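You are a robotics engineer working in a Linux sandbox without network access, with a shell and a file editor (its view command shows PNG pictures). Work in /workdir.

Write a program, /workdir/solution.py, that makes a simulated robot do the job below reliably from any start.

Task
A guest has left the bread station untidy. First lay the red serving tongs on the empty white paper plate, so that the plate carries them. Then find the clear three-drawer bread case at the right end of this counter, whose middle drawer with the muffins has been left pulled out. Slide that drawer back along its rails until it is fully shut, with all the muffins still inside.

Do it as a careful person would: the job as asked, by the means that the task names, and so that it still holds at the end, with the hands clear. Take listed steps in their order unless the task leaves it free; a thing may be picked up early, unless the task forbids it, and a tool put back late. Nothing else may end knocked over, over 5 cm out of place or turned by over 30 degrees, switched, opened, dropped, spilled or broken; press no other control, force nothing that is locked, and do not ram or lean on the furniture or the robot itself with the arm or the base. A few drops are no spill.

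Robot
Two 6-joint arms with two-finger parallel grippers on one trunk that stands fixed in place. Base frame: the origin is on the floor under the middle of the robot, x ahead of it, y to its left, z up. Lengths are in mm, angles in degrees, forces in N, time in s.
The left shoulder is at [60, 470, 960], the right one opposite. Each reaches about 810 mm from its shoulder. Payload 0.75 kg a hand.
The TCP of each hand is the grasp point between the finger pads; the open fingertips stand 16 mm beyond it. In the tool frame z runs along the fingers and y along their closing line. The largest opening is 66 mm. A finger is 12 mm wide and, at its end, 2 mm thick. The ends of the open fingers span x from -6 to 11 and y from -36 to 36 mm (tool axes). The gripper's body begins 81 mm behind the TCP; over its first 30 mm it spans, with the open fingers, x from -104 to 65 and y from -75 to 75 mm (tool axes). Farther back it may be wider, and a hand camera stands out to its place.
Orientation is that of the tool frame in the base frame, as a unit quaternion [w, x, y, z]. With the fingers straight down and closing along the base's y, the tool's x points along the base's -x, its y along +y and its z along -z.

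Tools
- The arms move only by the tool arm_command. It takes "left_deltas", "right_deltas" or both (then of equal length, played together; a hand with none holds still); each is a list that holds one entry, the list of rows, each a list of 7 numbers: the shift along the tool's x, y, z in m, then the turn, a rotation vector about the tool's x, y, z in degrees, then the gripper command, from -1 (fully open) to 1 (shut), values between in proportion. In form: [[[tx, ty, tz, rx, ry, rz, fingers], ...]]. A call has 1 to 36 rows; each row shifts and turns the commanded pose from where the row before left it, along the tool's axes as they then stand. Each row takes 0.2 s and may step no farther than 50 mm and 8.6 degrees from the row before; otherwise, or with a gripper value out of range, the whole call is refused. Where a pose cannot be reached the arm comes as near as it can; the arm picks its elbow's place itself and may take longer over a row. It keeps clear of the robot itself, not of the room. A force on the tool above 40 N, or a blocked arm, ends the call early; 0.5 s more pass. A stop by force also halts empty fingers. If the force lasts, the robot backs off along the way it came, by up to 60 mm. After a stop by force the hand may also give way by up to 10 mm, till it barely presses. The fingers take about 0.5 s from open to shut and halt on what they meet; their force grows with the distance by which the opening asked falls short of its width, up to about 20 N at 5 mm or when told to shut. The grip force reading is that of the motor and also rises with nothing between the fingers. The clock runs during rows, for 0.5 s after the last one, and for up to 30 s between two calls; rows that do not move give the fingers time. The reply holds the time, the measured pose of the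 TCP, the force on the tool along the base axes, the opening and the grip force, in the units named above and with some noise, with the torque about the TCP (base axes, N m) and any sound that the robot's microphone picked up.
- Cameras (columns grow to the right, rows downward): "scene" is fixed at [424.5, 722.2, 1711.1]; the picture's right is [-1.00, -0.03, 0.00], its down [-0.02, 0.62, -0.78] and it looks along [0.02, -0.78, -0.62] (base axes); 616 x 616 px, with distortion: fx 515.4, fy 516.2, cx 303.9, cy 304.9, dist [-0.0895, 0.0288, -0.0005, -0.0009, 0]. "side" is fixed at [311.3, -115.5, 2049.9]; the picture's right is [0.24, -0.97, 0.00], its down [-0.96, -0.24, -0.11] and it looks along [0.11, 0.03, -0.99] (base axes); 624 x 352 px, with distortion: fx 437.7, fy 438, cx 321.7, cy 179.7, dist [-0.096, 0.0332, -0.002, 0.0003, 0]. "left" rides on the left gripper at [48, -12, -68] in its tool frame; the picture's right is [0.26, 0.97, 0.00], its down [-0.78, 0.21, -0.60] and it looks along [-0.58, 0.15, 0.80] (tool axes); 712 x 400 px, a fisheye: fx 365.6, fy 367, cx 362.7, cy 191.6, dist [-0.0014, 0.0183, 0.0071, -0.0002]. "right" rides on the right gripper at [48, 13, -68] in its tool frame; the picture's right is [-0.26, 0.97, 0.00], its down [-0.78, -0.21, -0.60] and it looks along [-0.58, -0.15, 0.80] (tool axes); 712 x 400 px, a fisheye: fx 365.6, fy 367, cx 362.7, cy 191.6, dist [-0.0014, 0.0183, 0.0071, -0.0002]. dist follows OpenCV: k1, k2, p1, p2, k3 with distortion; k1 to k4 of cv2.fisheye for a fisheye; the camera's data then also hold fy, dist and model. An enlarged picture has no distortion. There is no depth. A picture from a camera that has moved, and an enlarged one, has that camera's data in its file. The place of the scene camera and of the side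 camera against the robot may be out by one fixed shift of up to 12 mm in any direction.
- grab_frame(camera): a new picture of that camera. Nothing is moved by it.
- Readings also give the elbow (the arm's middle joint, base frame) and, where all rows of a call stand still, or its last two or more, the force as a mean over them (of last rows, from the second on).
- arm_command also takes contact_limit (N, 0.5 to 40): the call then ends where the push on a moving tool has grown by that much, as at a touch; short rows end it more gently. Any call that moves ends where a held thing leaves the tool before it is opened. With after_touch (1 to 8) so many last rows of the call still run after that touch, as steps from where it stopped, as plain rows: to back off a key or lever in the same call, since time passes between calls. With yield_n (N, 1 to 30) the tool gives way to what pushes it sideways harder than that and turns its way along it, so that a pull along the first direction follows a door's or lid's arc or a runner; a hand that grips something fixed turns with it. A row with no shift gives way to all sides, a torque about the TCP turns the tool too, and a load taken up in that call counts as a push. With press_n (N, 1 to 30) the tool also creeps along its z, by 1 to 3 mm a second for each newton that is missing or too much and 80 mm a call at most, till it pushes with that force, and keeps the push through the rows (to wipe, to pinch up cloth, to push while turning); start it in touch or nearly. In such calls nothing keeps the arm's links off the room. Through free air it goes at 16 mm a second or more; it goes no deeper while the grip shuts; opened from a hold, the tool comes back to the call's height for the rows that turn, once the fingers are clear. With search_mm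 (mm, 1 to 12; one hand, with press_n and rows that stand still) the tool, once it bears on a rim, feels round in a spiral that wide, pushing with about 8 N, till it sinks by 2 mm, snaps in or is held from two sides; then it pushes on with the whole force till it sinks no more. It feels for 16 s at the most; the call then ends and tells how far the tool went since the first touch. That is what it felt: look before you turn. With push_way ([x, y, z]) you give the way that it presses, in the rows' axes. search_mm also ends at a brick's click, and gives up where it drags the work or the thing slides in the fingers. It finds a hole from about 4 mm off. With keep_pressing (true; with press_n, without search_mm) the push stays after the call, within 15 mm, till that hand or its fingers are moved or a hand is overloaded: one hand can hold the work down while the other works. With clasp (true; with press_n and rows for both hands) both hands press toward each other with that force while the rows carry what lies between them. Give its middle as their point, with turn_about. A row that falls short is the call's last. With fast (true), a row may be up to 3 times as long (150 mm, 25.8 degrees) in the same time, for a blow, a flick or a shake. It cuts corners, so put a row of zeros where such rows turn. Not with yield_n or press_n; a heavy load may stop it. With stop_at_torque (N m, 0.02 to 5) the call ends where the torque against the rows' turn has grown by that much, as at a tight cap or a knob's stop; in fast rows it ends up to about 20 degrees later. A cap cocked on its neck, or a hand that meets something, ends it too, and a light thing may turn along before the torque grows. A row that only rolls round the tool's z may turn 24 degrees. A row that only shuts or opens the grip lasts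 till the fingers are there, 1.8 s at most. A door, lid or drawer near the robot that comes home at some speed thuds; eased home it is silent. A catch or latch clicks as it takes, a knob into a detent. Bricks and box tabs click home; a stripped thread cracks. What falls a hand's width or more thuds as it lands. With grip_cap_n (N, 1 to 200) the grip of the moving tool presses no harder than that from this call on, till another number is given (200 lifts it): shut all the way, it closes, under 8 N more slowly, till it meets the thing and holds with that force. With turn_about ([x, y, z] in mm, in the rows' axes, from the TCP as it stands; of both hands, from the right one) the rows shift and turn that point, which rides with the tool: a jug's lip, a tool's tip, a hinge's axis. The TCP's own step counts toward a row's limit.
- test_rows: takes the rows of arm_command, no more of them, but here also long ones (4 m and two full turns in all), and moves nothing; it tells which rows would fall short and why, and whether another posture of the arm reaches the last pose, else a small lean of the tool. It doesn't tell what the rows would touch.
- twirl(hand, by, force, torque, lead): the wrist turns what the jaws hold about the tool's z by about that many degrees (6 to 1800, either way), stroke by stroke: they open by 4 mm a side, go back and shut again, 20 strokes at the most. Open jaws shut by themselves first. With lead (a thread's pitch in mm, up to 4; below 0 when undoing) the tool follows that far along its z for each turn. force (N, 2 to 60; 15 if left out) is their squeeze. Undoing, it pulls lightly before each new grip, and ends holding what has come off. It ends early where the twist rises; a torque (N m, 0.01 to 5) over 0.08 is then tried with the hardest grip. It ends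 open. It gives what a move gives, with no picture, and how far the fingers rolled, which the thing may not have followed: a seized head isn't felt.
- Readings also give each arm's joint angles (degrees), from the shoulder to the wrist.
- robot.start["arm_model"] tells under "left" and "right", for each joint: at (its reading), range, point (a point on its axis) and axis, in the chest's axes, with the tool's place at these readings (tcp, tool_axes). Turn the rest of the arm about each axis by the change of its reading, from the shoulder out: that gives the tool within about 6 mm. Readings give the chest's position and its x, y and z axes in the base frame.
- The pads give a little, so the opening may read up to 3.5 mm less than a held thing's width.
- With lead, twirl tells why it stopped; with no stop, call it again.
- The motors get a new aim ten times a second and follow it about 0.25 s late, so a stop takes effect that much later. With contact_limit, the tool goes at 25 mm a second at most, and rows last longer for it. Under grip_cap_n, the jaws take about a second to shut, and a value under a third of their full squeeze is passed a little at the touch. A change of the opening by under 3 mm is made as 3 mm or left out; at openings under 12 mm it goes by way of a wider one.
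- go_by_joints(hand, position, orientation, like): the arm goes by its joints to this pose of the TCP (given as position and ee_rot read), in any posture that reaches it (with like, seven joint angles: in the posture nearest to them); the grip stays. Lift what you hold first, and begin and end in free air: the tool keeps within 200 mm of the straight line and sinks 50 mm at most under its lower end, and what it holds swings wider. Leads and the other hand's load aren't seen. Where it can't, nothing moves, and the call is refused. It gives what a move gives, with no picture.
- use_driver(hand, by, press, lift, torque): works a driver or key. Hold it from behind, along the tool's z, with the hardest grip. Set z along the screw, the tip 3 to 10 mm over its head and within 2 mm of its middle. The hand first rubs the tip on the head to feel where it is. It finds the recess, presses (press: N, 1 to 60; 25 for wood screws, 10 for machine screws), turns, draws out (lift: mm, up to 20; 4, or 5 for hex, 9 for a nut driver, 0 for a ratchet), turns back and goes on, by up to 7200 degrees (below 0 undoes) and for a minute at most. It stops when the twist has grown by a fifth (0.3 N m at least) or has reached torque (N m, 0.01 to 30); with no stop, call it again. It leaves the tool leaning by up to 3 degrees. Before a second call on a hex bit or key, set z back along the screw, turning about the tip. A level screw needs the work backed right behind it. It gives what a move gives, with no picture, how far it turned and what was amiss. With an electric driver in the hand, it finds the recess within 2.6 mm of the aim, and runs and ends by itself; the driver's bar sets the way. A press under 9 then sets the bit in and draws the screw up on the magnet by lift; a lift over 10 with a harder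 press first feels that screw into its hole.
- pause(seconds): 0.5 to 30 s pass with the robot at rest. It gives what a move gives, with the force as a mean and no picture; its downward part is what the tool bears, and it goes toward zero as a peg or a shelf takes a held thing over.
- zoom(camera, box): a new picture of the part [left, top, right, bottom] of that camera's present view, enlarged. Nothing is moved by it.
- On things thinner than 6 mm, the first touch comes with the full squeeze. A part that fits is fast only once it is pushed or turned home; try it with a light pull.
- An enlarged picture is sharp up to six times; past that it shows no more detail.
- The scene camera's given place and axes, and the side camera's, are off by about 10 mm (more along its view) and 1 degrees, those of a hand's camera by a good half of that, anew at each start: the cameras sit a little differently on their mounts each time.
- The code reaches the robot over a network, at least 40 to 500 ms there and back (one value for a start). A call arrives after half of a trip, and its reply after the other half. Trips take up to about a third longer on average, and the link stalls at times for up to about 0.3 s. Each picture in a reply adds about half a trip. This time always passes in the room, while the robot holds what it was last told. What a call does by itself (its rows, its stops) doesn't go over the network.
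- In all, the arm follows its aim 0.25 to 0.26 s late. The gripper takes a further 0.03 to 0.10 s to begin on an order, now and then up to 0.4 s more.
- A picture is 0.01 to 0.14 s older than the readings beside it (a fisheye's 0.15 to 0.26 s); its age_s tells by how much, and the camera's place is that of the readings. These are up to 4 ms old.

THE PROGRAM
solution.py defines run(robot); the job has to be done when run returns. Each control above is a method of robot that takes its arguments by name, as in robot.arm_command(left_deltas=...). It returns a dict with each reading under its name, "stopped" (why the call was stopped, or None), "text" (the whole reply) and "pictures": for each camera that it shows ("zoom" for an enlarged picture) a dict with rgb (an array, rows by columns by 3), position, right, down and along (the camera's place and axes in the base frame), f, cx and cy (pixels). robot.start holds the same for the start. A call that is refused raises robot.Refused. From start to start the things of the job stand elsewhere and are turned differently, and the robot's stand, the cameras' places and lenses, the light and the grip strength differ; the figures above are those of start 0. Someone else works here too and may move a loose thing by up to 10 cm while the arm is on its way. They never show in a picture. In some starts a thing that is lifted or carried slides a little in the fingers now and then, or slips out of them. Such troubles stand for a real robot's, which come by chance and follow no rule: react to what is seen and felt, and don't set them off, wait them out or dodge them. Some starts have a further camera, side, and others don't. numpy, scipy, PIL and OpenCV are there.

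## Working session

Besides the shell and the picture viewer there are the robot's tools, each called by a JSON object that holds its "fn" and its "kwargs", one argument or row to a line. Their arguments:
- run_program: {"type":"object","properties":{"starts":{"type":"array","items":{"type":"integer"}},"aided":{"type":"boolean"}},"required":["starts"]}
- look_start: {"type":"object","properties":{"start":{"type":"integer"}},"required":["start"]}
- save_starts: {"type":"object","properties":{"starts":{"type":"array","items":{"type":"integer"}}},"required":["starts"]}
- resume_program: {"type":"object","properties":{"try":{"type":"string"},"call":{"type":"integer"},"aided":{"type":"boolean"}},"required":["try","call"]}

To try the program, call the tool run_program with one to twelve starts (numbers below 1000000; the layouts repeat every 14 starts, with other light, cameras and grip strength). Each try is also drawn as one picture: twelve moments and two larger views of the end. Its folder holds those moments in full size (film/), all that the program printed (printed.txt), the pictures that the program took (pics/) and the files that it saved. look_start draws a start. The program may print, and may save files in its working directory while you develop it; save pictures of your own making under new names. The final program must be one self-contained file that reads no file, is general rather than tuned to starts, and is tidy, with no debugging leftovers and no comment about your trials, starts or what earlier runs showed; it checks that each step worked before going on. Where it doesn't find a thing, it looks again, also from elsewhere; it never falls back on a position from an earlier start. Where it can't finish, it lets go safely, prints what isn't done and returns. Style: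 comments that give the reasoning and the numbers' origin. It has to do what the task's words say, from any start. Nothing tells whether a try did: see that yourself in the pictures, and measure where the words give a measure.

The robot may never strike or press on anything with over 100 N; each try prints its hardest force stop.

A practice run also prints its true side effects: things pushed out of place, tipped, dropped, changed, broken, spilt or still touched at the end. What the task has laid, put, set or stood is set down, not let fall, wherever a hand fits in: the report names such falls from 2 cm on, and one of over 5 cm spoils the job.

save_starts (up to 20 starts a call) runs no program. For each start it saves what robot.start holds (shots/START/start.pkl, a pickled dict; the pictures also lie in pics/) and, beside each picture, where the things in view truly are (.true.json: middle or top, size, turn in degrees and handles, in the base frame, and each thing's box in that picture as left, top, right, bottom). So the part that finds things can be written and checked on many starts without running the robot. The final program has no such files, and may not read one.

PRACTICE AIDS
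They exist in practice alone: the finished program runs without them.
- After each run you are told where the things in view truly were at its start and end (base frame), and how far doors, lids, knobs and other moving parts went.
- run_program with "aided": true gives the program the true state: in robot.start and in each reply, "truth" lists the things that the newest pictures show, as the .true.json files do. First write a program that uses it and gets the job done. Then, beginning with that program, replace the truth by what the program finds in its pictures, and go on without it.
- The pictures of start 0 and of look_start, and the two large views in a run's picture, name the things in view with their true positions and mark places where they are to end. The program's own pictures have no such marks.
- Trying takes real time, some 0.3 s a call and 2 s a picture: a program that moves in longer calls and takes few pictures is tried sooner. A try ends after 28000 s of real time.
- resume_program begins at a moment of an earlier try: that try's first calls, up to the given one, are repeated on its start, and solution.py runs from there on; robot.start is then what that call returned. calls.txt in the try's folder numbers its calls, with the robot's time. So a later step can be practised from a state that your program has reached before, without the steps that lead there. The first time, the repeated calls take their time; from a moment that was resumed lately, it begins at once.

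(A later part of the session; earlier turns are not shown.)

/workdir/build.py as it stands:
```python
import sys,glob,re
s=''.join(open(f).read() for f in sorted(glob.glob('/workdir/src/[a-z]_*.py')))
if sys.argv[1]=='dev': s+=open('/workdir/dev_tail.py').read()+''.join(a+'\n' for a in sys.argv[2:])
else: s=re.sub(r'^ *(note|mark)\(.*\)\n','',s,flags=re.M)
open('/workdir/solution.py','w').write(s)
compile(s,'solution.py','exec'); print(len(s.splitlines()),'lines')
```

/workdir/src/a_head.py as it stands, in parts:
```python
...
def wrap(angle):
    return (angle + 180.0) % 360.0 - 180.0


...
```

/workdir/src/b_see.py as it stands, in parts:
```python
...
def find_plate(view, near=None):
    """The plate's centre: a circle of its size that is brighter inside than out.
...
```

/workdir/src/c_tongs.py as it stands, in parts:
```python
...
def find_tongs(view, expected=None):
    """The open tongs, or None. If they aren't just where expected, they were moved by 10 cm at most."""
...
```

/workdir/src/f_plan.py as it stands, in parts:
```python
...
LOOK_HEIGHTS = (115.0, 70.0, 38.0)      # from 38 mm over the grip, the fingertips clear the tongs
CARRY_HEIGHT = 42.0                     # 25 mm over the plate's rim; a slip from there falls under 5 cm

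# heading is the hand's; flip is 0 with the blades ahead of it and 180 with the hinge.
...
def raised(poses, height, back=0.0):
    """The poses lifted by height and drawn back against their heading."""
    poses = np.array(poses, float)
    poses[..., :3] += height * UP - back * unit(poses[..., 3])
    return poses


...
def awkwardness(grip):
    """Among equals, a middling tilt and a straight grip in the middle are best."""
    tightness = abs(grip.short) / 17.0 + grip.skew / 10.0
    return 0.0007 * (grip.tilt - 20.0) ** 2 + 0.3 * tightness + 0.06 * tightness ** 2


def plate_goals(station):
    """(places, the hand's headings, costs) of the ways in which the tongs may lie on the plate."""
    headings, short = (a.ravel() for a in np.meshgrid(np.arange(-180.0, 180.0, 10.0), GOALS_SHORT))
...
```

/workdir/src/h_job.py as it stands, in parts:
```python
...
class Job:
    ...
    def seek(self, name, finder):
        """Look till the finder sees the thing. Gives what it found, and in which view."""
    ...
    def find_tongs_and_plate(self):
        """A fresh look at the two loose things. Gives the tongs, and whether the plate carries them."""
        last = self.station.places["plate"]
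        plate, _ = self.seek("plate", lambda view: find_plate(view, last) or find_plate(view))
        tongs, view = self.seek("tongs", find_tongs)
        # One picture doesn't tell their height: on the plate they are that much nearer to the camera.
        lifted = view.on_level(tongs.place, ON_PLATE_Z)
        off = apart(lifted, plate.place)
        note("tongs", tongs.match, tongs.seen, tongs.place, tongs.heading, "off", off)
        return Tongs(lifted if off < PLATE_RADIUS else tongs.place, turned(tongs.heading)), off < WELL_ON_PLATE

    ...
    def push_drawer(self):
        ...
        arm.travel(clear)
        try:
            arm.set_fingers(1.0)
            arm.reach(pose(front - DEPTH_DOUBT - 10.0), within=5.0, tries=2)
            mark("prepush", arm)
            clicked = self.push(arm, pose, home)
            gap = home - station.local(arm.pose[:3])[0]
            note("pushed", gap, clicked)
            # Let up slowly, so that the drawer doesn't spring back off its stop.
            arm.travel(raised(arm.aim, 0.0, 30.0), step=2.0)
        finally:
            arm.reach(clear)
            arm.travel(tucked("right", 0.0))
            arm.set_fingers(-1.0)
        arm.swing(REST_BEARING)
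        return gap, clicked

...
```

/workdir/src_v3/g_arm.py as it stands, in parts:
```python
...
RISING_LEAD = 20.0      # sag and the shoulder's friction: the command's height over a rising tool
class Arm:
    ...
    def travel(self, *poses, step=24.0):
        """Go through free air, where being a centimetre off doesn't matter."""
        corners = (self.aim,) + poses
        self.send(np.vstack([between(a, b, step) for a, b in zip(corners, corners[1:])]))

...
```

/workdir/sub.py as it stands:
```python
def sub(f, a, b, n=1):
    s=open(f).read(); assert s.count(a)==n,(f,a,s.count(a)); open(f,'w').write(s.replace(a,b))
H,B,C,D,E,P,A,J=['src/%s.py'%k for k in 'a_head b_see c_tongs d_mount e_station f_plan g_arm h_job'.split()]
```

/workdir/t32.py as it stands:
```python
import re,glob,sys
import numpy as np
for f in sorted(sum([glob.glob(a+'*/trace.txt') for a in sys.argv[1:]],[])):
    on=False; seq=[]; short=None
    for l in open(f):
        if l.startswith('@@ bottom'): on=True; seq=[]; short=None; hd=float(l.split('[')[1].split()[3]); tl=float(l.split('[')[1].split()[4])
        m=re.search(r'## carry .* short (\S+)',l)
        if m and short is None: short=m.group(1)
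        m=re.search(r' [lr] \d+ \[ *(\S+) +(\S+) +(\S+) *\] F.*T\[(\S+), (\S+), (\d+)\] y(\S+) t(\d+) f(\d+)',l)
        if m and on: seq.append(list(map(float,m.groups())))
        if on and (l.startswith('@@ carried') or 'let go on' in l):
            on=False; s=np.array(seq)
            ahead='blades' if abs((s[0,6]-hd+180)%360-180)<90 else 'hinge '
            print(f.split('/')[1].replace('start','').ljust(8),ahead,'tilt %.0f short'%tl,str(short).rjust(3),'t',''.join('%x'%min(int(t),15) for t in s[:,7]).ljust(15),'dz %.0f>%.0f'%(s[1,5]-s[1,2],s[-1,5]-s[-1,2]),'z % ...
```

```bash
cd /workdir && python3 - <<'EOF'
from sub import *
sub(P,'''CARRY_HEIGHT = 42.0                     # 25 mm over the plate's rim; a slip from there falls under 5 cm
''','''# Blades that droop by 12 degrees still pass over the plate's rim, yet the tongs are under 5 cm above it.
CARRY_HEIGHT = 60.0
''')
sub(P,'''    """Among equals, a middling tilt and a straight grip in the middle are best."""
    tightness = abs(grip.short) / 17.0 + grip.skew / 10.0
    return 0.0007 * (grip.tilt - 20.0) ** 2 + 0.3 * tightness + 0.06 * tightness ** 2
''','''    """Among equals, a middling tilt and a straight grip in the middle are best.

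    A grip towards the hinge counts twice, as it lets the long end droop.
    """
    tightness = abs(grip.short) / 17.0 * (1.0 if wrap(grip.flip) else 2.0) + grip.skew / 10.0
    return 0.0007 * (grip.tilt - 20.0) ** 2 + 0.3 * tightness + 0.06 * tightness ** 2
''')
sub(J,'''            # Let up slowly, so that the drawer doesn't spring back off its stop.
            arm.travel(raised(arm.aim, 0.0, 30.0), step=2.0)
''','''            # Let up slowly, so that the drawer doesn't spring back off its stop. Going backwards the
            # hand sags, so it is also lifted: its fingertips are not to drag on the handle.
            arm.travel(raised(arm.aim, RISING_LEAD, 30.0), step=2.0)
''')
sub(J,'''        plate, _ = self.seek("plate", lambda view: find_plate(view, last) or find_plate(view))
        tongs, view = self.seek("tongs", find_tongs)
''','''        plate, view = self.seek("plate", lambda view: find_plate(view, last) or find_plate(view))
        tongs = find_tongs(view)    # in one picture, the camera's error is the same for both
        if not tongs:
            tongs, view = self.seek("tongs", find_tongs)
''')
EOF
grep -n "CARRY_HEIGHT\|TONGS_Z + 60\|TONGS_Z + 90" src/*.py; python3 t11.py; python3 t11.py 15 -10 | cut -c1-70
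```

```text
src/f_plan.py:32:CARRY_HEIGHT = 60.0
src/f_plan.py:69:def carried(pose, level=TONGS_Z + GRIP_ABOVE + CARRY_HEIGHT):
src/g_arm.py:105:        if self.width > 64.0 and self.pose[2] > TONGS_Z + 90.0:     # nothing lies between them
src/h_job.py:164:        lifted = raised(pose_at(arm.pose[:3], *start[3:5]), CARRY_HEIGHT)
src/h_job.py:183:            last, leg = leg, plan_leg(self.station, tongs.place - CARRY_HEIGHT * UP, [grip])
src/h_job.py:221:        if arm.pose[2] < TONGS_Z + 60.0:
0 left plate=1 cost 1.18 margin 6 tilt 37 short 0 off 0 [533. 264. 885.  15.] [483. 172. -70.] [516.  -1. 899. -70.] blade 197 g 65 w 6 e 20 1.6s
1 left plate=1 cost 1.35 margin 1 tilt 32 short 0 off 0 [511. 205. 885.  24.] [454. 136. -70.] [498.  18. 899. -70.] blade 47 g 58 w 1 e 31 6.5s
2 left plate=1 cost 1.48 margin 9 tilt 37 short 17 off 0 [592. 201. 885.  -6.] [530. 138. -60.] [556.  18. 899. -60.] blade 214 g 63 w 9 e 11 1.5s
3 left plate=1 cost 1.13 margin 17 tilt 32 short 0 off 10 [430. 279. 882. -36.] [449.  58. -70.] [457. -37. 899. -70.] blade 35 g 17 w 20 e 22 1.4s
4 left plate=1 cost 0.65 margin 25 tilt 37 short 0 off 0 [ 497.  286.  885. -108.] [ 497.  286. -108.] [481. -13. 899. -80.] blade 58 g 26 w 25 e 27 1.5s
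5 left plate=1 cost 1.60 margin 11 tilt 37 short 17 off 10 [ 501.  241.  885. -116.] [504. 151. -96.] [508. -17. 899. -60.] blade 219 g 11 w 21 e 21 1.4s
6 left plate=1 cost 1.42 margin 3 tilt 32 short 0 off 0 [501. 301. 885.  40.] [435. 196.  -6.] [490.  22. 899. -90.] blade 106 g 48 w 3 e 16 6.9s
7 right plate=1 cost 2.88 margin 6 tilt 37 short 17 off 0 [513.  11. 885.  12.] [513.  11.  12.] [ 476. -206.  899.   20.] blade 197 g 6 w 10 e 12 1.5s
8 left plate=1 cost 0.92 margin 10 tilt 32 short 0 off 0 [524. 194. 885. -27.] [453. 117. -60.] [488. -25. 899. -60.] blade 213 g 45 w 10 e 14 1.5s
9 left plate=1 cost 0.46 margin 27 tilt 26 short 0 off 0 [471. 307. 885. -38.] [446. 210. -70.] [482.  29. 899. -70.] blade 37 g 55 w 27 e 29 1.5s
10 left plate=1 cost 1.54 margin 12 tilt 37 short 17 off 10 [514. 193. 885. -48.] [464.  26. -56.] [478. -49. 899. -60.] blade 230 g 36 w 12 e 12 1.5s
11 left plate=1 cost 0.42 margin 25 tilt 26 short 0 off 0 [ 452.  261.  885. -123.] [ 452.  261. -123.] [473.  38. 899. -70.] blade 185 g 25 w 30 e 30 1.5s
12 left plate=1 cost 0.90 margin 10 tilt 32 short 0 off 0 [497. 244. 885. -26.] [500. 161. -70.] [506.   7. 899. -70.] blade 57 g 30 w 10 e 18 1.4s
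13 left plate=1 cost 1.77 margin 6 tilt 37 short 0 off 10 [481. 271. 885. -98.] [481. 271. -98.] [526.  -9. 899. -70.] blade 35 g 50 w 6 e 8 1.5s
0 left plate=1 cost 1.32 margin 7 tilt 37 short 0 off 0 [548. 254. 885
1 left plate=1 cost 1.47 margin 1 tilt 37 short 0 off 0 [526. 195. 885
2 left plate=1 cost 1.97 margin 7 tilt 37 short 17 off 10 [607. 191. 8
3 left plate=1 cost 2.01 margin 17 tilt 32 short 17 off 10 [431. 279. 
4 left plate=1 cost 1.00 margin 18 tilt 37 short 0 off 0 [ 512.  276. 
5 left plate=1 cost 2.39 margin 8 tilt 37 short 17 off 10 [ 516.  231.
6 left plate=1 cost 1.63 margin 3 tilt 32 short 0 off 10 [516. 291. 88
7 right plate=1 cost 2.91 margin 4 tilt 37 short 17 off 0 [528.   1. 8
8 left plate=1 cost 1.07 margin 10 tilt 37 short 0 off 0 [539. 184. 88
9 left plate=1 cost 0.56 margin 27 tilt 32 short 0 off 0 [486. 297. 88
10 left plate=1 cost 1.76 margin 18 tilt 37 short 34 off 10 [517. 195.
11 left plate=1 cost 0.49 margin 24 tilt 26 short 0 off 0 [ 467.  251.
12 left plate=1 cost 1.32 margin 10 tilt 37 short 0 off 0 [512. 234. 8
13 left plate=1 cost 2.87 margin 11 tilt 37 short 17 off 20 [498. 278.
```

```bash
cd /workdir && python3 build.py dev "NO_SIDE = True; SLIP = {482: 240, 481: 30}" && tail -1 solution.py
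```

```text
1321 lines
NO_SIDE = True; SLIP = {482: 240, 481: 30}
```

{"fn": "run_program", "kwargs": {
  "starts": [97,178,113,45,107,102,86,111],
  "aided": true
}}

```text
start 97: the program ran to its end; ended at 288 s after 122 calls; force stops 0; side effects: none; picture: runs/025_start97/film.png
truly, at the start (base frame, mm): roll tongs middle [493.0, 253.0, 880.0], turned -98.0 degrees; paper plate middle [529.0, -19.0, 873.0], turned -90.0 degrees; muffin drawer middle [619.0, -369.0, 1096.0], slid to 150.0 (shut 0.0, open 230.0); muffin middle [570.0, -508.0, 1104.0], turned -12.0 degrees; muffin middle [571.0, -414.0, 1104.0], turned 12.0 degrees; muffin middle [570.0, -323.0, 1104.0], turned 177.0 degrees; muffin middle [658.0, -508.0, 1104.0], turned -115.0 degrees; muffin middle [570.0, -232.0, 1104.0], turned 134.0 degrees; muffin middle [659.0, -415.0, 1104.0], turned 86.0 degrees; muffin middle [658.0, -324.0, 1104.0], turned 73.0 degrees; muffin middle [658.0, -232.0, 1104.0], turned 48.0 degrees; bagel middle [730.0, -488.0, 1273.0]
truly, at the end (base frame, mm): roll tongs middle [521.0, -34.0, 894.0], turned 120.0 degrees; paper plate middle [526.0, -22.0, 873.0], turned -88.0 degrees; muffin drawer middle [769.0, -369.0, 1096.0], slid to -0.0 (shut 0.0, open 230.0)
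truly, parts that move: muffin drawer slides from 0 (shut) to 230 (open) mm: 150 at the start, -0 to 150 on the way, -0 at the end; bread toaster browning dial turns from 0 (shut) to 250 (open) degrees: 100 at the start, 100 to 100 on the way, 100 at the end; bagel toaster cancel button slides from 0 (shut) to 2 (open) mm: -0 at the start, -0 to -0 on the way, -0 at the end; bagel toaster browning dial turns from 0 (shut) to 250 (open) degrees: 100 at the start, 100 to 100 on the way, 100 at the end; bread toaster lever slides from 0 (shut) to 76 (open) mm: -0 at the start, -0 to -0 on the way, -0 at the end; bagel toaster lever slides from 0 (shut) to 76 (open) mm: -0 at the start, -0 to -0 on the way, -0 at the end; bread cupboard door turns from 0 (shut) to 100 (open) degrees: 0 at the start, 0 to 0 on the way, 0 at the end; bagel drawer slides from 0 (shut) to 230 (open) mm: -0 at the start, -0 to -0 on the way, -0 at the end
Trying again: the tongs call for another grip.
Done: the tongs lie on the plate and the drawer is shut.
cpu 42

start 178: the program ran to its end; ended at 190 s after 103 calls; force stops 0; side effects: none; picture: runs/025_start178/film.png
truly, at the start (base frame, mm): roll tongs middle [503.0, 183.0, 880.0], turned 132.0 degrees; paper plate middle [491.0, -73.0, 873.0], turned -96.0 degrees; muffin drawer middle [546.0, -430.0, 1096.0], slid to 150.0 (shut 0.0, open 230.0); muffin middle [494.0, -470.0, 1104.0], turned 6.0 degrees; muffin middle [483.0, -563.0, 1104.0], turned -18.0 degrees; muffin middle [502.0, -379.0, 1104.0], turned 171.0 degrees; muffin middle [511.0, -289.0, 1104.0], turned 128.0 degrees; muffin middle [581.0, -480.0, 1104.0], turned 81.0 degrees; muffin middle [571.0, -572.0, 1104.0], turned -120.0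 degrees; muffin middle [590.0, -389.0, 1104.0], turned 67.0 degrees; muffin middle [599.0, -297.0, 1104.0], turned 42.0 degrees; muffin middle [669.0, -489.0, 1104.0], turned 91.0 degrees; bagel middle [644.0, -560.0, 1273.0]; bagel middle [654.0, -442.0, 1273.0]; muffin middle [660.0, -580.0, 1104.0], turned -91.0 degrees; muffin middle [678.0, -397.0, 1104.0], turned 91.0 degrees
truly, at the end (base frame, mm): roll tongs middle [470.0, -61.0, 897.0], turned 110.0 degrees; paper plate middle [492.0, -75.0, 873.0], turned -96.0 degrees; muffin drawer middle [695.0, -445.0, 1096.0], slid to -0.0 (shut 0.0, open 230.0)
truly, parts that move: muffin drawer slides from 0 (shut) to 230 (open) mm: 150 at the start, -0 to 150 on the way, -0 at the end; bagel toaster cancel button slides from 0 (shut) to 2 (open) mm: -0 at the start, -0 to -0 on the way, -0 at the end; bagel toaster browning dial turns from 0 (shut) to 250 (open) degrees: 100 at the start, 100 to 100 on the way, 100 at the end; bread toaster browning dial turns from 0 (shut) to 250 (open) degrees: 100 at the start, 100 to 100 on the way, 100 at the end; bagel toaster lever slides from 0 (shut) to 76 (open) mm: -0 at the start, -0 to -0 on the way, -0 at the end; bread toaster lever slides from 0 (shut) to 76 (open) mm: -0 at the start, -0 to -0 on the way, -0 at the end; bread toaster cancel button slides from 0 (shut) to 2 (open) mm: -0 at the start, -0 to -0 on the way, -0 at the end; bagel drawer slides from 0 (shut) to 230 (open) mm: -0 at the start, -0 to -0 on the way, -0 at the end
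Done: the tongs lie on the plate and the drawer is shut.
cpu 13

start 113: the program ran to its end; ended at 236 s after 106 calls; force stops 0; side effects: none; picture: runs/025_start113/film.png
truly, at the start (base frame, mm): roll tongs middle [520.0, 225.0, 880.0], turned 24.0 degrees; paper plate middle [498.0, 19.0, 873.0], turned -86.0 degrees; muffin drawer middle [609.0, -325.0, 1096.0], slid to 150.0 (shut 0.0, open 230.0); muffin middle [569.0, -467.0, 1104.0], turned -9.0 degrees; muffin middle [564.0, -373.0, 1104.0], turned 16.0 degrees; muffin middle [557.0, -282.0, 1104.0], turned -180.0 degrees; muffin middle [657.0, -461.0, 1104.0], turned -111.0 degrees; muffin middle [652.0, -368.0, 1104.0], turned 90.0 degrees; muffin middle [552.0, -191.0, 1104.0], turned 137.0 degrees; muffin middle [646.0, -278.0, 1104.0], turned 76.0 degrees; bread toaster browning dial middle [658.0, 529.0, 903.0], turned to 100.0 degrees (shut 0.0, open 250.0); bagel middle [727.0, -437.0, 1273.0]; muffin middle [640.0, -185.0, 1104.0], turned 51.0 degrees; muffin middle [746.0, -455.0, 1104.0], turned -82.0 degrees
truly, at the end (base frame, mm): roll tongs middle [527.0, 1.0, 897.0], turned -70.0 degrees; paper plate middle [505.0, 18.0, 873.0], turned -83.0 degrees; muffin drawer middle [759.0, -316.0, 1096.0], slid to -0.0 (shut 0.0, open 230.0)
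truly, parts that move: muffin drawer slides from 0 (shut) to 230 (open) mm: 150 at the start, -0 to 150 on the way, -0 at the end; bread toaster browning dial turns from 0 (shut) to 250 (open) degrees: 100 at the start, 100 to 100 on the way, 100 at the end; bagel toaster browning dial turns from 0 (shut) to 250 (open) degrees: 100 at the start, 100 to 100 on the way, 100 at the end; bagel toaster cancel button slides from 0 (shut) to 2 (open) mm: -0 at the start, -0 to -0 on the way, -0 at the end; bagel toaster lever slides from 0 (shut) to 76 (open) mm: -0 at the start, -0 to -0 on the way, -0 at the end; bread toaster lever slides from 0 (shut) to 76 (open) mm: -0 at the start, -0 to -0 on the way, -0 at the end; bread toaster cancel button slides from 0 (shut) to 2 (open) mm: -0 at the start, -0 to -0 on the way, -0 at the end; bagel drawer slides from 0 (shut) to 230 (open) mm: -0 at the start, -0 to -0 on the way, -0 at the end
Done: the tongs lie on the plate and the drawer is shut.
cpu 31

start 45: the program ran to its end; ended at 187 s after 97 calls; force stops 0; side effects: none; picture: runs/025_start45/film.png
truly, at the start (base frame, mm): roll tongs middle [453.0, 281.0, 878.0], turned -36.0 degrees; paper plate middle [460.0, -46.0, 873.0], turned -90.0 degrees; muffin drawer middle [549.0, -396.0, 1096.0], slid to 150.0 (shut 0.0, open 230.0); muffin middle [501.0, -441.0, 1104.0], turned 12.0 degrees; muffin middle [499.0, -535.0, 1104.0], turned -12.0 degrees; muffin middle [500.0, -350.0, 1104.0], turned 176.0 degrees; muffin middle [589.0, -442.0, 1104.0], turned 86.0 degrees; muffin middle [500.0, -259.0, 1104.0], turned 134.0 degrees; muffin middle [587.0, -535.0, 1104.0], turned -115.0 degrees; muffin middle [588.0, -352.0, 1104.0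], turned 73.0 degrees; muffin middle [588.0, -259.0, 1104.0], turned 48.0 degrees; bagel middle [659.0, -516.0, 1273.0]; muffin middle [676.0, -443.0, 1104.0], turned 96.0 degrees; bagel middle [658.0, -398.0, 1273.0]; muffin middle [676.0, -534.0, 1104.0], turned -86.0 degrees; muffin middle [677.0, -350.0, 1104.0], turned 97.0 degrees
truly, at the end (base frame, mm): roll tongs middle [475.0, -61.0, 897.0], turned -72.0 degrees; paper plate middle [464.0, -45.0, 873.0], turned -89.0 degrees; muffin drawer middle [699.0, -397.0, 1096.0], slid to -0.0 (shut 0.0, open 230.0)
truly, parts that move: muffin drawer slides from 0 (shut) to 230 (open) mm: 150 at the start, -0 to 150 on the way, -0 at the end; bread toaster browning dial turns from 0 (shut) to 250 (open) degrees: 100 at the start, 100 to 100 on the way, 100 at the end; bagel toaster browning dial turns from 0 (shut) to 250 (open) degrees: 100 at the start, 100 to 100 on the way, 100 at the end; bread toaster cancel button slides from 0 (shut) to 2 (open) mm: -0 at the start, -0 to -0 on the way, -0 at the end; bagel toaster cancel button slides from 0 (shut) to 2 (open) mm: -0 at the start, -0 to -0 on the way, -0 at the end; bread toaster lever slides from 0 (shut) to 76 (open) mm: -0 at the start, -0 to -0 on the way, -0 at the end; bagel toaster lever slides from 0 (shut) to 76 (open) mm: -0 at the start, -0 to -0 on the way, -0 at the end; bagel drawer slides from 0 (shut) to 230 (open) mm: -0 at the start, -0 to -0 on the way, -0 at the end
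Done: the tongs lie on the plate and the drawer is shut.
cpu 16

start 107: the program ran to its end; ended at 139 s after 57 calls; force stops 0; side effects: plate was pushed out of place; picture: runs/025_start107/film.png
truly, at the start (base frame, mm): roll tongs middle [493.0, 308.0, 880.0], turned -38.0 degrees; paper plate middle [482.0, 29.0, 873.0], turned -90.0 degrees; muffin drawer middle [570.0, -322.0, 1096.0], slid to 150.0 (shut 0.0, open 230.0); muffin middle [520.0, -460.0, 1104.0], turned -13.0 degrees; muffin middle [522.0, -366.0, 1104.0], turned 12.0 degrees; muffin middle [521.0, -275.0, 1104.0], turned 176.0 degrees; muffin middle [608.0, -461.0, 1104.0], turned -115.0 degrees; muffin middle [609.0, -368.0, 1104.0], turned 86.0 degrees; muffin middle [522.0, -184.0, 1104.0], turned 133.0 degrees; muffin middle [609.0, -277.0, 1104.0], turned 73.0 degrees; bagel middle [680.0, -441.0, 1273.0]; muffin middle [697.0, -460.0, 1104.0], turned -86.0 degrees; muffin middle [697.0, -369.0, 1104.0], turned 96.0 degrees; bagel middle [679.0, -324.0, 1273.0]; muffin middle [610.0, -184.0, 1104.0], turned 47.0 degrees; muffin middle [698.0, -276.0, 1104.0], turned 97.0 degrees
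truly, at the end (base frame, mm): roll tongs middle [488.0, 249.0, 880.0], turned -57.0 degrees; paper plate middle [480.0, 34.0, 907.0], turned -91.0 degrees; muffin drawer middle [570.0, -322.0, 1096.0], slid to 150.0 (shut 0.0, open 230.0)
truly, parts that move: muffin drawer slides from 0 (shut) to 230 (open) mm: 150 at the start, 150 to 150 on the way, 150 at the end; bagel toaster cancel button slides from 0 (shut) to 2 (open) mm: -0 at the start, -0 to -0 on the way, -0 at the end; bagel toaster browning dial turns from 0 (shut) to 250 (open) degrees: 100 at the start, 100 to 100 on the way, 100 at the end; bread toaster browning dial turns from 0 (shut) to 250 (open) degrees: 100 at the start, 100 to 100 on the way, 100 at the end; bagel toaster lever slides from 0 (shut) to 76 (open) mm: -0 at the start, -0 to -0 on the way, -0 at the end; bread toaster lever slides from 0 (shut) to 76 (open) mm: -0 at the start, -0 to -0 on the way, -0 at the end; bread toaster cancel button slides from 0 (shut) to 2 (open) mm: -0 at the start, -0 to -0 on the way, -0 at the end
Trying again: the fingers are at 0 mm, so they don't hold both arms of the tongs.
Not done: the tongs aren't on the plate and the drawer isn't shut, because no camera shows the plate.
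cpu 12

start 102: the program ran to its end; ended at 176 s after 84 calls; force stops 0; side effects: none; picture: runs/025_start102/film.png
truly, at the start (base frame, mm): roll tongs middle [506.0, 266.0, 880.0], turned -108.0 degrees; paper plate middle [481.0, -13.0, 873.0], turned -92.0 degrees; muffin drawer middle [557.0, -367.0, 1096.0], slid to 150.0 (shut 0.0, open 230.0); muffin middle [502.0, -504.0, 1104.0], turned -14.0 degrees; muffin middle [507.0, -410.0, 1104.0], turned 10.0 degrees; muffin middle [509.0, -319.0, 1104.0], turned 174.0 degrees; muffin middle [590.0, -507.0, 1104.0], turned -117.0 degrees; muffin middle [594.0, -414.0, 1104.0], turned 84.0 degrees; muffin middle [513.0, -228.0, 1104.0], turned 131.0 degrees; muffin middle [597.0, -324.0, 1104.0], turned 71.0 degrees; bagel middle [662.0, -490.0, 1273.0]; muffin middle [679.0, -509.0, 1104.0], turned -88.0 degrees; muffin middle [601.0, -231.0, 1104.0], turned 46.0 degrees; muffin middle [682.0, -418.0, 1104.0], turned 94.0 degrees; bagel middle [665.0, -372.0, 1273.0]; muffin middle [687.0, -326.0, 1104.0], turned 95.0 degrees
truly, at the end (base frame, mm): roll tongs middle [501.0, -37.0, 897.0], turned -79.0 degrees; paper plate middle [480.0, -18.0, 873.0], turned -93.0 degrees; muffin drawer middle [707.0, -373.0, 1096.0], slid to -0.0 (shut 0.0, open 230.0)
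truly, parts that move: muffin drawer slides from 0 (shut) to 230 (open) mm: 150 at the start, -0 to 150 on the way, -0 at the end; bread toaster browning dial turns from 0 (shut) to 250 (open) degrees: 100 at the start, 100 to 100 on the way, 100 at the end; bagel toaster cancel button slides from 0 (shut) to 2 (open) mm: -0 at the start, -0 to -0 on the way, -0 at the end; bagel toaster browning dial turns from 0 (shut) to 250 (open) degrees: 100 at the start, 100 to 100 on the way, 100 at the end; bread toaster lever slides from 0 (shut) to 76 (open) mm: -0 at the start, -0 to -0 on the way, -0 at the end; bagel toaster lever slides from 0 (shut) to 76 (open) mm: -0 at the start, -0 to -0 on the way, -0 at the end; bagel drawer slides from 0 (shut) to 230 (open) mm: -0 at the start, -0 to -0 on the way, -0 at the end
Trying again: the fingers are at 0 mm, so they don't hold both arms of the tongs.
Done: the tongs lie on the plate and the drawer is shut.
cpu 12

start 86: the program ran to its end; ended at 230 s after 110 calls; force stops 0; side effects: none; picture: runs/025_start86/film.png
truly, at the start (base frame, mm): roll tongs middle [591.0, 187.0, 880.0], turned 174.0 degrees; paper plate middle [564.0, 3.0, 873.0], turned -91.0 degrees; muffin drawer middle [648.0, -348.0, 1096.0], slid to 150.0 (shut 0.0, open 230.0); muffin middle [597.0, -487.0, 1104.0], turned -13.0 degrees; muffin middle [600.0, -393.0, 1104.0], turned 11.0 degrees; muffin middle [600.0, -301.0, 1104.0], turned 176.0 degrees; muffin middle [685.0, -488.0, 1104.0], turned -116.0 degrees; muffin middle [687.0, -395.0, 1104.0], turned 85.0 degrees; muffin middle [601.0, -210.0, 1104.0], turned 133.0 degrees; muffin middle [688.0, -304.0, 1104.0], turned 72.0 degrees
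truly, at the end (base frame, mm): roll tongs middle [541.0, 5.0, 895.0], turned 120.0 degrees; paper plate middle [572.0, 9.0, 873.0], turned -95.0 degrees; muffin drawer middle [798.0, -351.0, 1096.0], slid to -0.0 (shut 0.0, open 230.0)
truly, parts that move: muffin drawer slides from 0 (shut) to 230 (open) mm: 150 at the start, -0 to 150 on the way, -0 at the end; bagel toaster browning dial turns from 0 (shut) to 250 (open) degrees: 100 at the start, 100 to 100 on the way, 100 at the end; bagel toaster lever slides from 0 (shut) to 76 (open) mm: -0 at the start, -0 to -0 on the way, -0 at the end; bread toaster browning dial turns from 0 (shut) to 250 (open) degrees: 100 at the start, 100 to 100 on the way, 100 at the end; bread toaster cancel button slides from 0 (shut) to 2 (open) mm: -0 at the start, -0 to -0 on the way, -0 at the end; bagel toaster cancel button slides from 0 (shut) to 2 (open) mm: -0 at the start, -0 to -0 on the way, -0 at the end; bread toaster lever slides from 0 (shut) to 76 (open) mm: -0 at the start, -0 to -0 on the way, -0 at the end; bagel drawer slides from 0 (shut) to 230 (open) mm: -0 at the start, -0 to -0 on the way, -0 at the end
Done: the tongs lie on the plate and the drawer is shut.
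cpu 30

start 111: the program ran to its end; ended at 227 s after 108 calls; force stops 0; side effects: none; picture: runs/025_start111/film.png
truly, at the start (base frame, mm): roll tongs middle [493.0, 253.0, 880.0], turned -98.0 degrees; paper plate middle [529.0, -19.0, 873.0], turned -90.0 degrees; muffin drawer middle [619.0, -369.0, 1096.0], slid to 150.0 (shut 0.0, open 230.0); muffin middle [570.0, -508.0, 1104.0], turned -12.0 degrees; muffin middle [571.0, -414.0, 1104.0], turned 12.0 degrees; muffin middle [570.0, -323.0, 1104.0], turned 177.0 degrees; muffin middle [658.0, -508.0, 1104.0], turned -115.0 degrees; muffin middle [570.0, -232.0, 1104.0], turned 134.0 degrees; muffin middle [659.0, -415.0, 1104.0], turned 86.0 degrees; muffin middle [658.0, -324.0, 1104.0], turned 73.0 degrees; muffin middle [658.0, -232.0, 1104.0], turned 48.0 degrees; bagel middle [730.0, -488.0, 1273.0]
truly, at the end (base frame, mm): roll tongs middle [505.0, -10.0, 894.0], turned 119.0 degrees; paper plate middle [525.0, -14.0, 873.0], turned -100.0 degrees; muffin drawer middle [769.0, -369.0, 1096.0], slid to -0.0 (shut 0.0, open 230.0)
truly, parts that move: muffin drawer slides from 0 (shut) to 230 (open) mm: 150 at the start, -0 to 150 on the way, -0 at the end; bread toaster browning dial turns from 0 (shut) to 250 (open) degrees: 100 at the start, 100 to 100 on the way, 100 at the end; bagel toaster cancel button slides from 0 (shut) to 2 (open) mm: -0 at the start, -0 to -0 on the way, -0 at the end; bagel toaster browning dial turns from 0 (shut) to 250 (open) degrees: 100 at the start, 100 to 100 on the way, 100 at the end; bread toaster lever slides from 0 (shut) to 76 (open) mm: -0 at the start, -0 to -0 on the way, -0 at the end; bagel toaster lever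 slides from 0 (shut) to 76 (open) mm: -0 at the start, -0 to -0 on the way, -0 at the end; bagel drawer slides from 0 (shut) to 230 (open) mm: -0 at the start, -0 to -0 on the way, -0 at the end
Trying again: the tongs call for another grip.
Done: the tongs lie on the plate and the drawer is shut.
cpu 41
```

```bash
cd /workdir && python3 build.py final; R=$(ls -d runs/0* | tail -1 | cut -c1-8); echo $R; python3 t32.py $R; python3 t21.py $R | cut -c1-250; for f in $R*/trace.txt; do grep -A2 "## pushed" $f | tail -2 | cut -c1-75 | tr '\n' '|'; echo; done
```

```text
1229 lines
runs/025
025_102  blades tilt 38 short  -2 t 53223222322     dz -5>-7 z 937..946 foot last5 917
025_107  blades tilt 31 short  -3 t 1242            dz -6>-6 z 940..955 foot last5 865
025_111  hinge  tilt 37 short  15 t 110ffffffffff   dz -0>-4 z 931..960 foot last5 857
025_113  blades tilt 31 short  -2 t 033465555556    dz -7>-5 z 938..954 foot last5 910
025_178  hinge  tilt 36 short  32 t 1132aa99a       dz -4>-20 z 923..959 foot last5 891
025_45   blades tilt 30 short  -3 t 24454334333     dz -10>-10 z 935..945 foot last5 914
025_86   hinge  tilt 36 short  32 t 2311111112334   dz -8>-14 z 928..950 foot last5 914
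025_97   hinge  tilt 37 short  31 t 221222344255    dz -3>-21 z 921..947 foot last5 897
start102 hands 012 min 0.98 ties .94 .94 off [308, 4, 5] gap ['-1.66'] ['True'] z897 t0 f882   let go on purpose at 6 the fingers are at 0 mm, so they don't hold
start107 hands 012 min 0.98 ties .98 .93 off [290] gap [] [] z881 t2 f864   let go on purpose at 227 the fingers are at 0 mm, so they don't hold
start111 hands 01012 min 0.99 ties .93 .98 .97 .97 .86 off [308, 284, 4, 4] gap ['1.64'] ['True'] z894 t2 f875  Tmoved[109 -30 -33] the tongs call for another grip.
start113 hands 01012 min 0.98 ties .97 .97 .93 .93 off [197, 7, 7] gap ['5.68'] ['True'] z897 t0 f882  Tmoved[-1 15 -4] Tmoved[  2  84 -30]
start178 hands 012 min 0.97 ties .97 .92 .88 off [261, 3, 3] gap ['-12.26'] ['True'] z897 t0 f882  
start45 hands 0012 min 0.97 ties .97 .90 .94 off [357, 9, 9] gap ['1.30'] ['True'] z897 t0 f882  
start86 hands 0101012 min 0.97 ties .98 .98 .98 .98 .95 off [215, 16, 16] gap ['-2.56'] ['True'] z894 t2 f876  Tmoved[  13   48 -347] Tmoved[-1 59 24]
start97 hands 001012 min 0.98 ties .94 .96 .97 .94 .92 .76 off [284, 242, 23, 22] gap ['8.85'] ['True'] z893 t2 f875  Tmoved[ 91 -43 -34] the tongs call for another grip.
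 78 t159 r 20 [ 570.9 -359.9 1156. ] F [16.  5.  3.] w 0.0  | 79 t163 r 19 [ 368.1 -352.  1149. ] F [11.  5.  7.] w 0.0  |

102 t211 r 20 [ 626.1 -388.3 1150. ] F [18.  4.  3.] w 0.0  |103 t215 r 19 [ 428.5 -389.3 1153.1] F [12.  2.  5.] w 0.0  |
100 t218 r 20 [ 611.2 -339.6 1146.2] F [16.  4.  3.] w 0.0  |101 t223 r 19 [ 410.9 -352.3 1152.7] F [12.  4.  4.] w 0.0  |
 97 t173 r 20 [ 561.1 -421.1 1151.4] F [17.  2.  4.] w 0.0  | 98 t178 r 20 [ 341.4 -395.2 1151.4] F [11.  4.  7.] w 0.0  |
 91 t171 r 20 [ 549.  -428.1 1155.4] F [15.  2.  4.] w 0.0  | 92 t176 r 18 [ 363.7 -425.4 1149. ] F [11.  1.  6.] w 0.0  |
104 t212 r 20 [ 655.4 -364.  1144.4] F [22.  5.  4.] w 0.0  |105 t217 r 19 [ 450.2 -356.3 1155. ] F [14.  5.  4.] w 0.0  |
116 t270 r 20 [ 626.  -395.5 1149.5] F [18.  3.  4.] w 0.0  |117 t274 r 18 [ 434.6 -398.  1158.7] F [12.  1.  5.] w 0.0  |
```

```bash
cd /workdir && ls && ls src && wc -l src/*.py dev_tail.py && ls runs | tail -20
```

```text
base.py
build.py
cams.pkl
dev_tail.py
dv.py
ex.py
lg.py
mont.py
o1.txt
o2.txt
pics
r1.pkl
r2.pkl
r3.pkl
r4.pkl
r5.pkl
r6.pkl
r7.pkl
r8.pkl
runs
shots
solution.py
solution_017.py
src
src_v1
src_v2
src_v3
start0
sub.py
summ.py
t1.py
t10.py
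t11.py
t12.py
t13.py
t14.py
t15.py
t16.py
t17.py
t18.py
t19.py
t2.py
t20.py
t21.py
t22.py
t23.py
t24.py
t25.py
t26.py
t27.py
t28.py
t29.py
t3.py
t30.py
t31.py
t32.py
t4.py
t5.py
t6.py
t7.py
t8.py
t9.py
a_head.py
b_see.py
c_tongs.py
d_mount.py
e_station.py
f_plan.py
g_arm.py
h_job.py
   78 src/a_head.py
  215 src/b_see.py
  149 src/c_tongs.py
   37 src/d_mount.py
   48 src/e_station.py
  288 src/f_plan.py
  110 src/g_arm.py
  319 src/h_job.py
   76 dev_tail.py
 1320 total
017_start1006
017_start1007
017_start1008
017_start1009
024_start1001
024_start104
024_start113
024_start175
024_start178
024_start187
024_start194
024_start97
025_start102
025_start107
025_start111
025_start113
025_start178
025_start45
025_start86
025_start97
```

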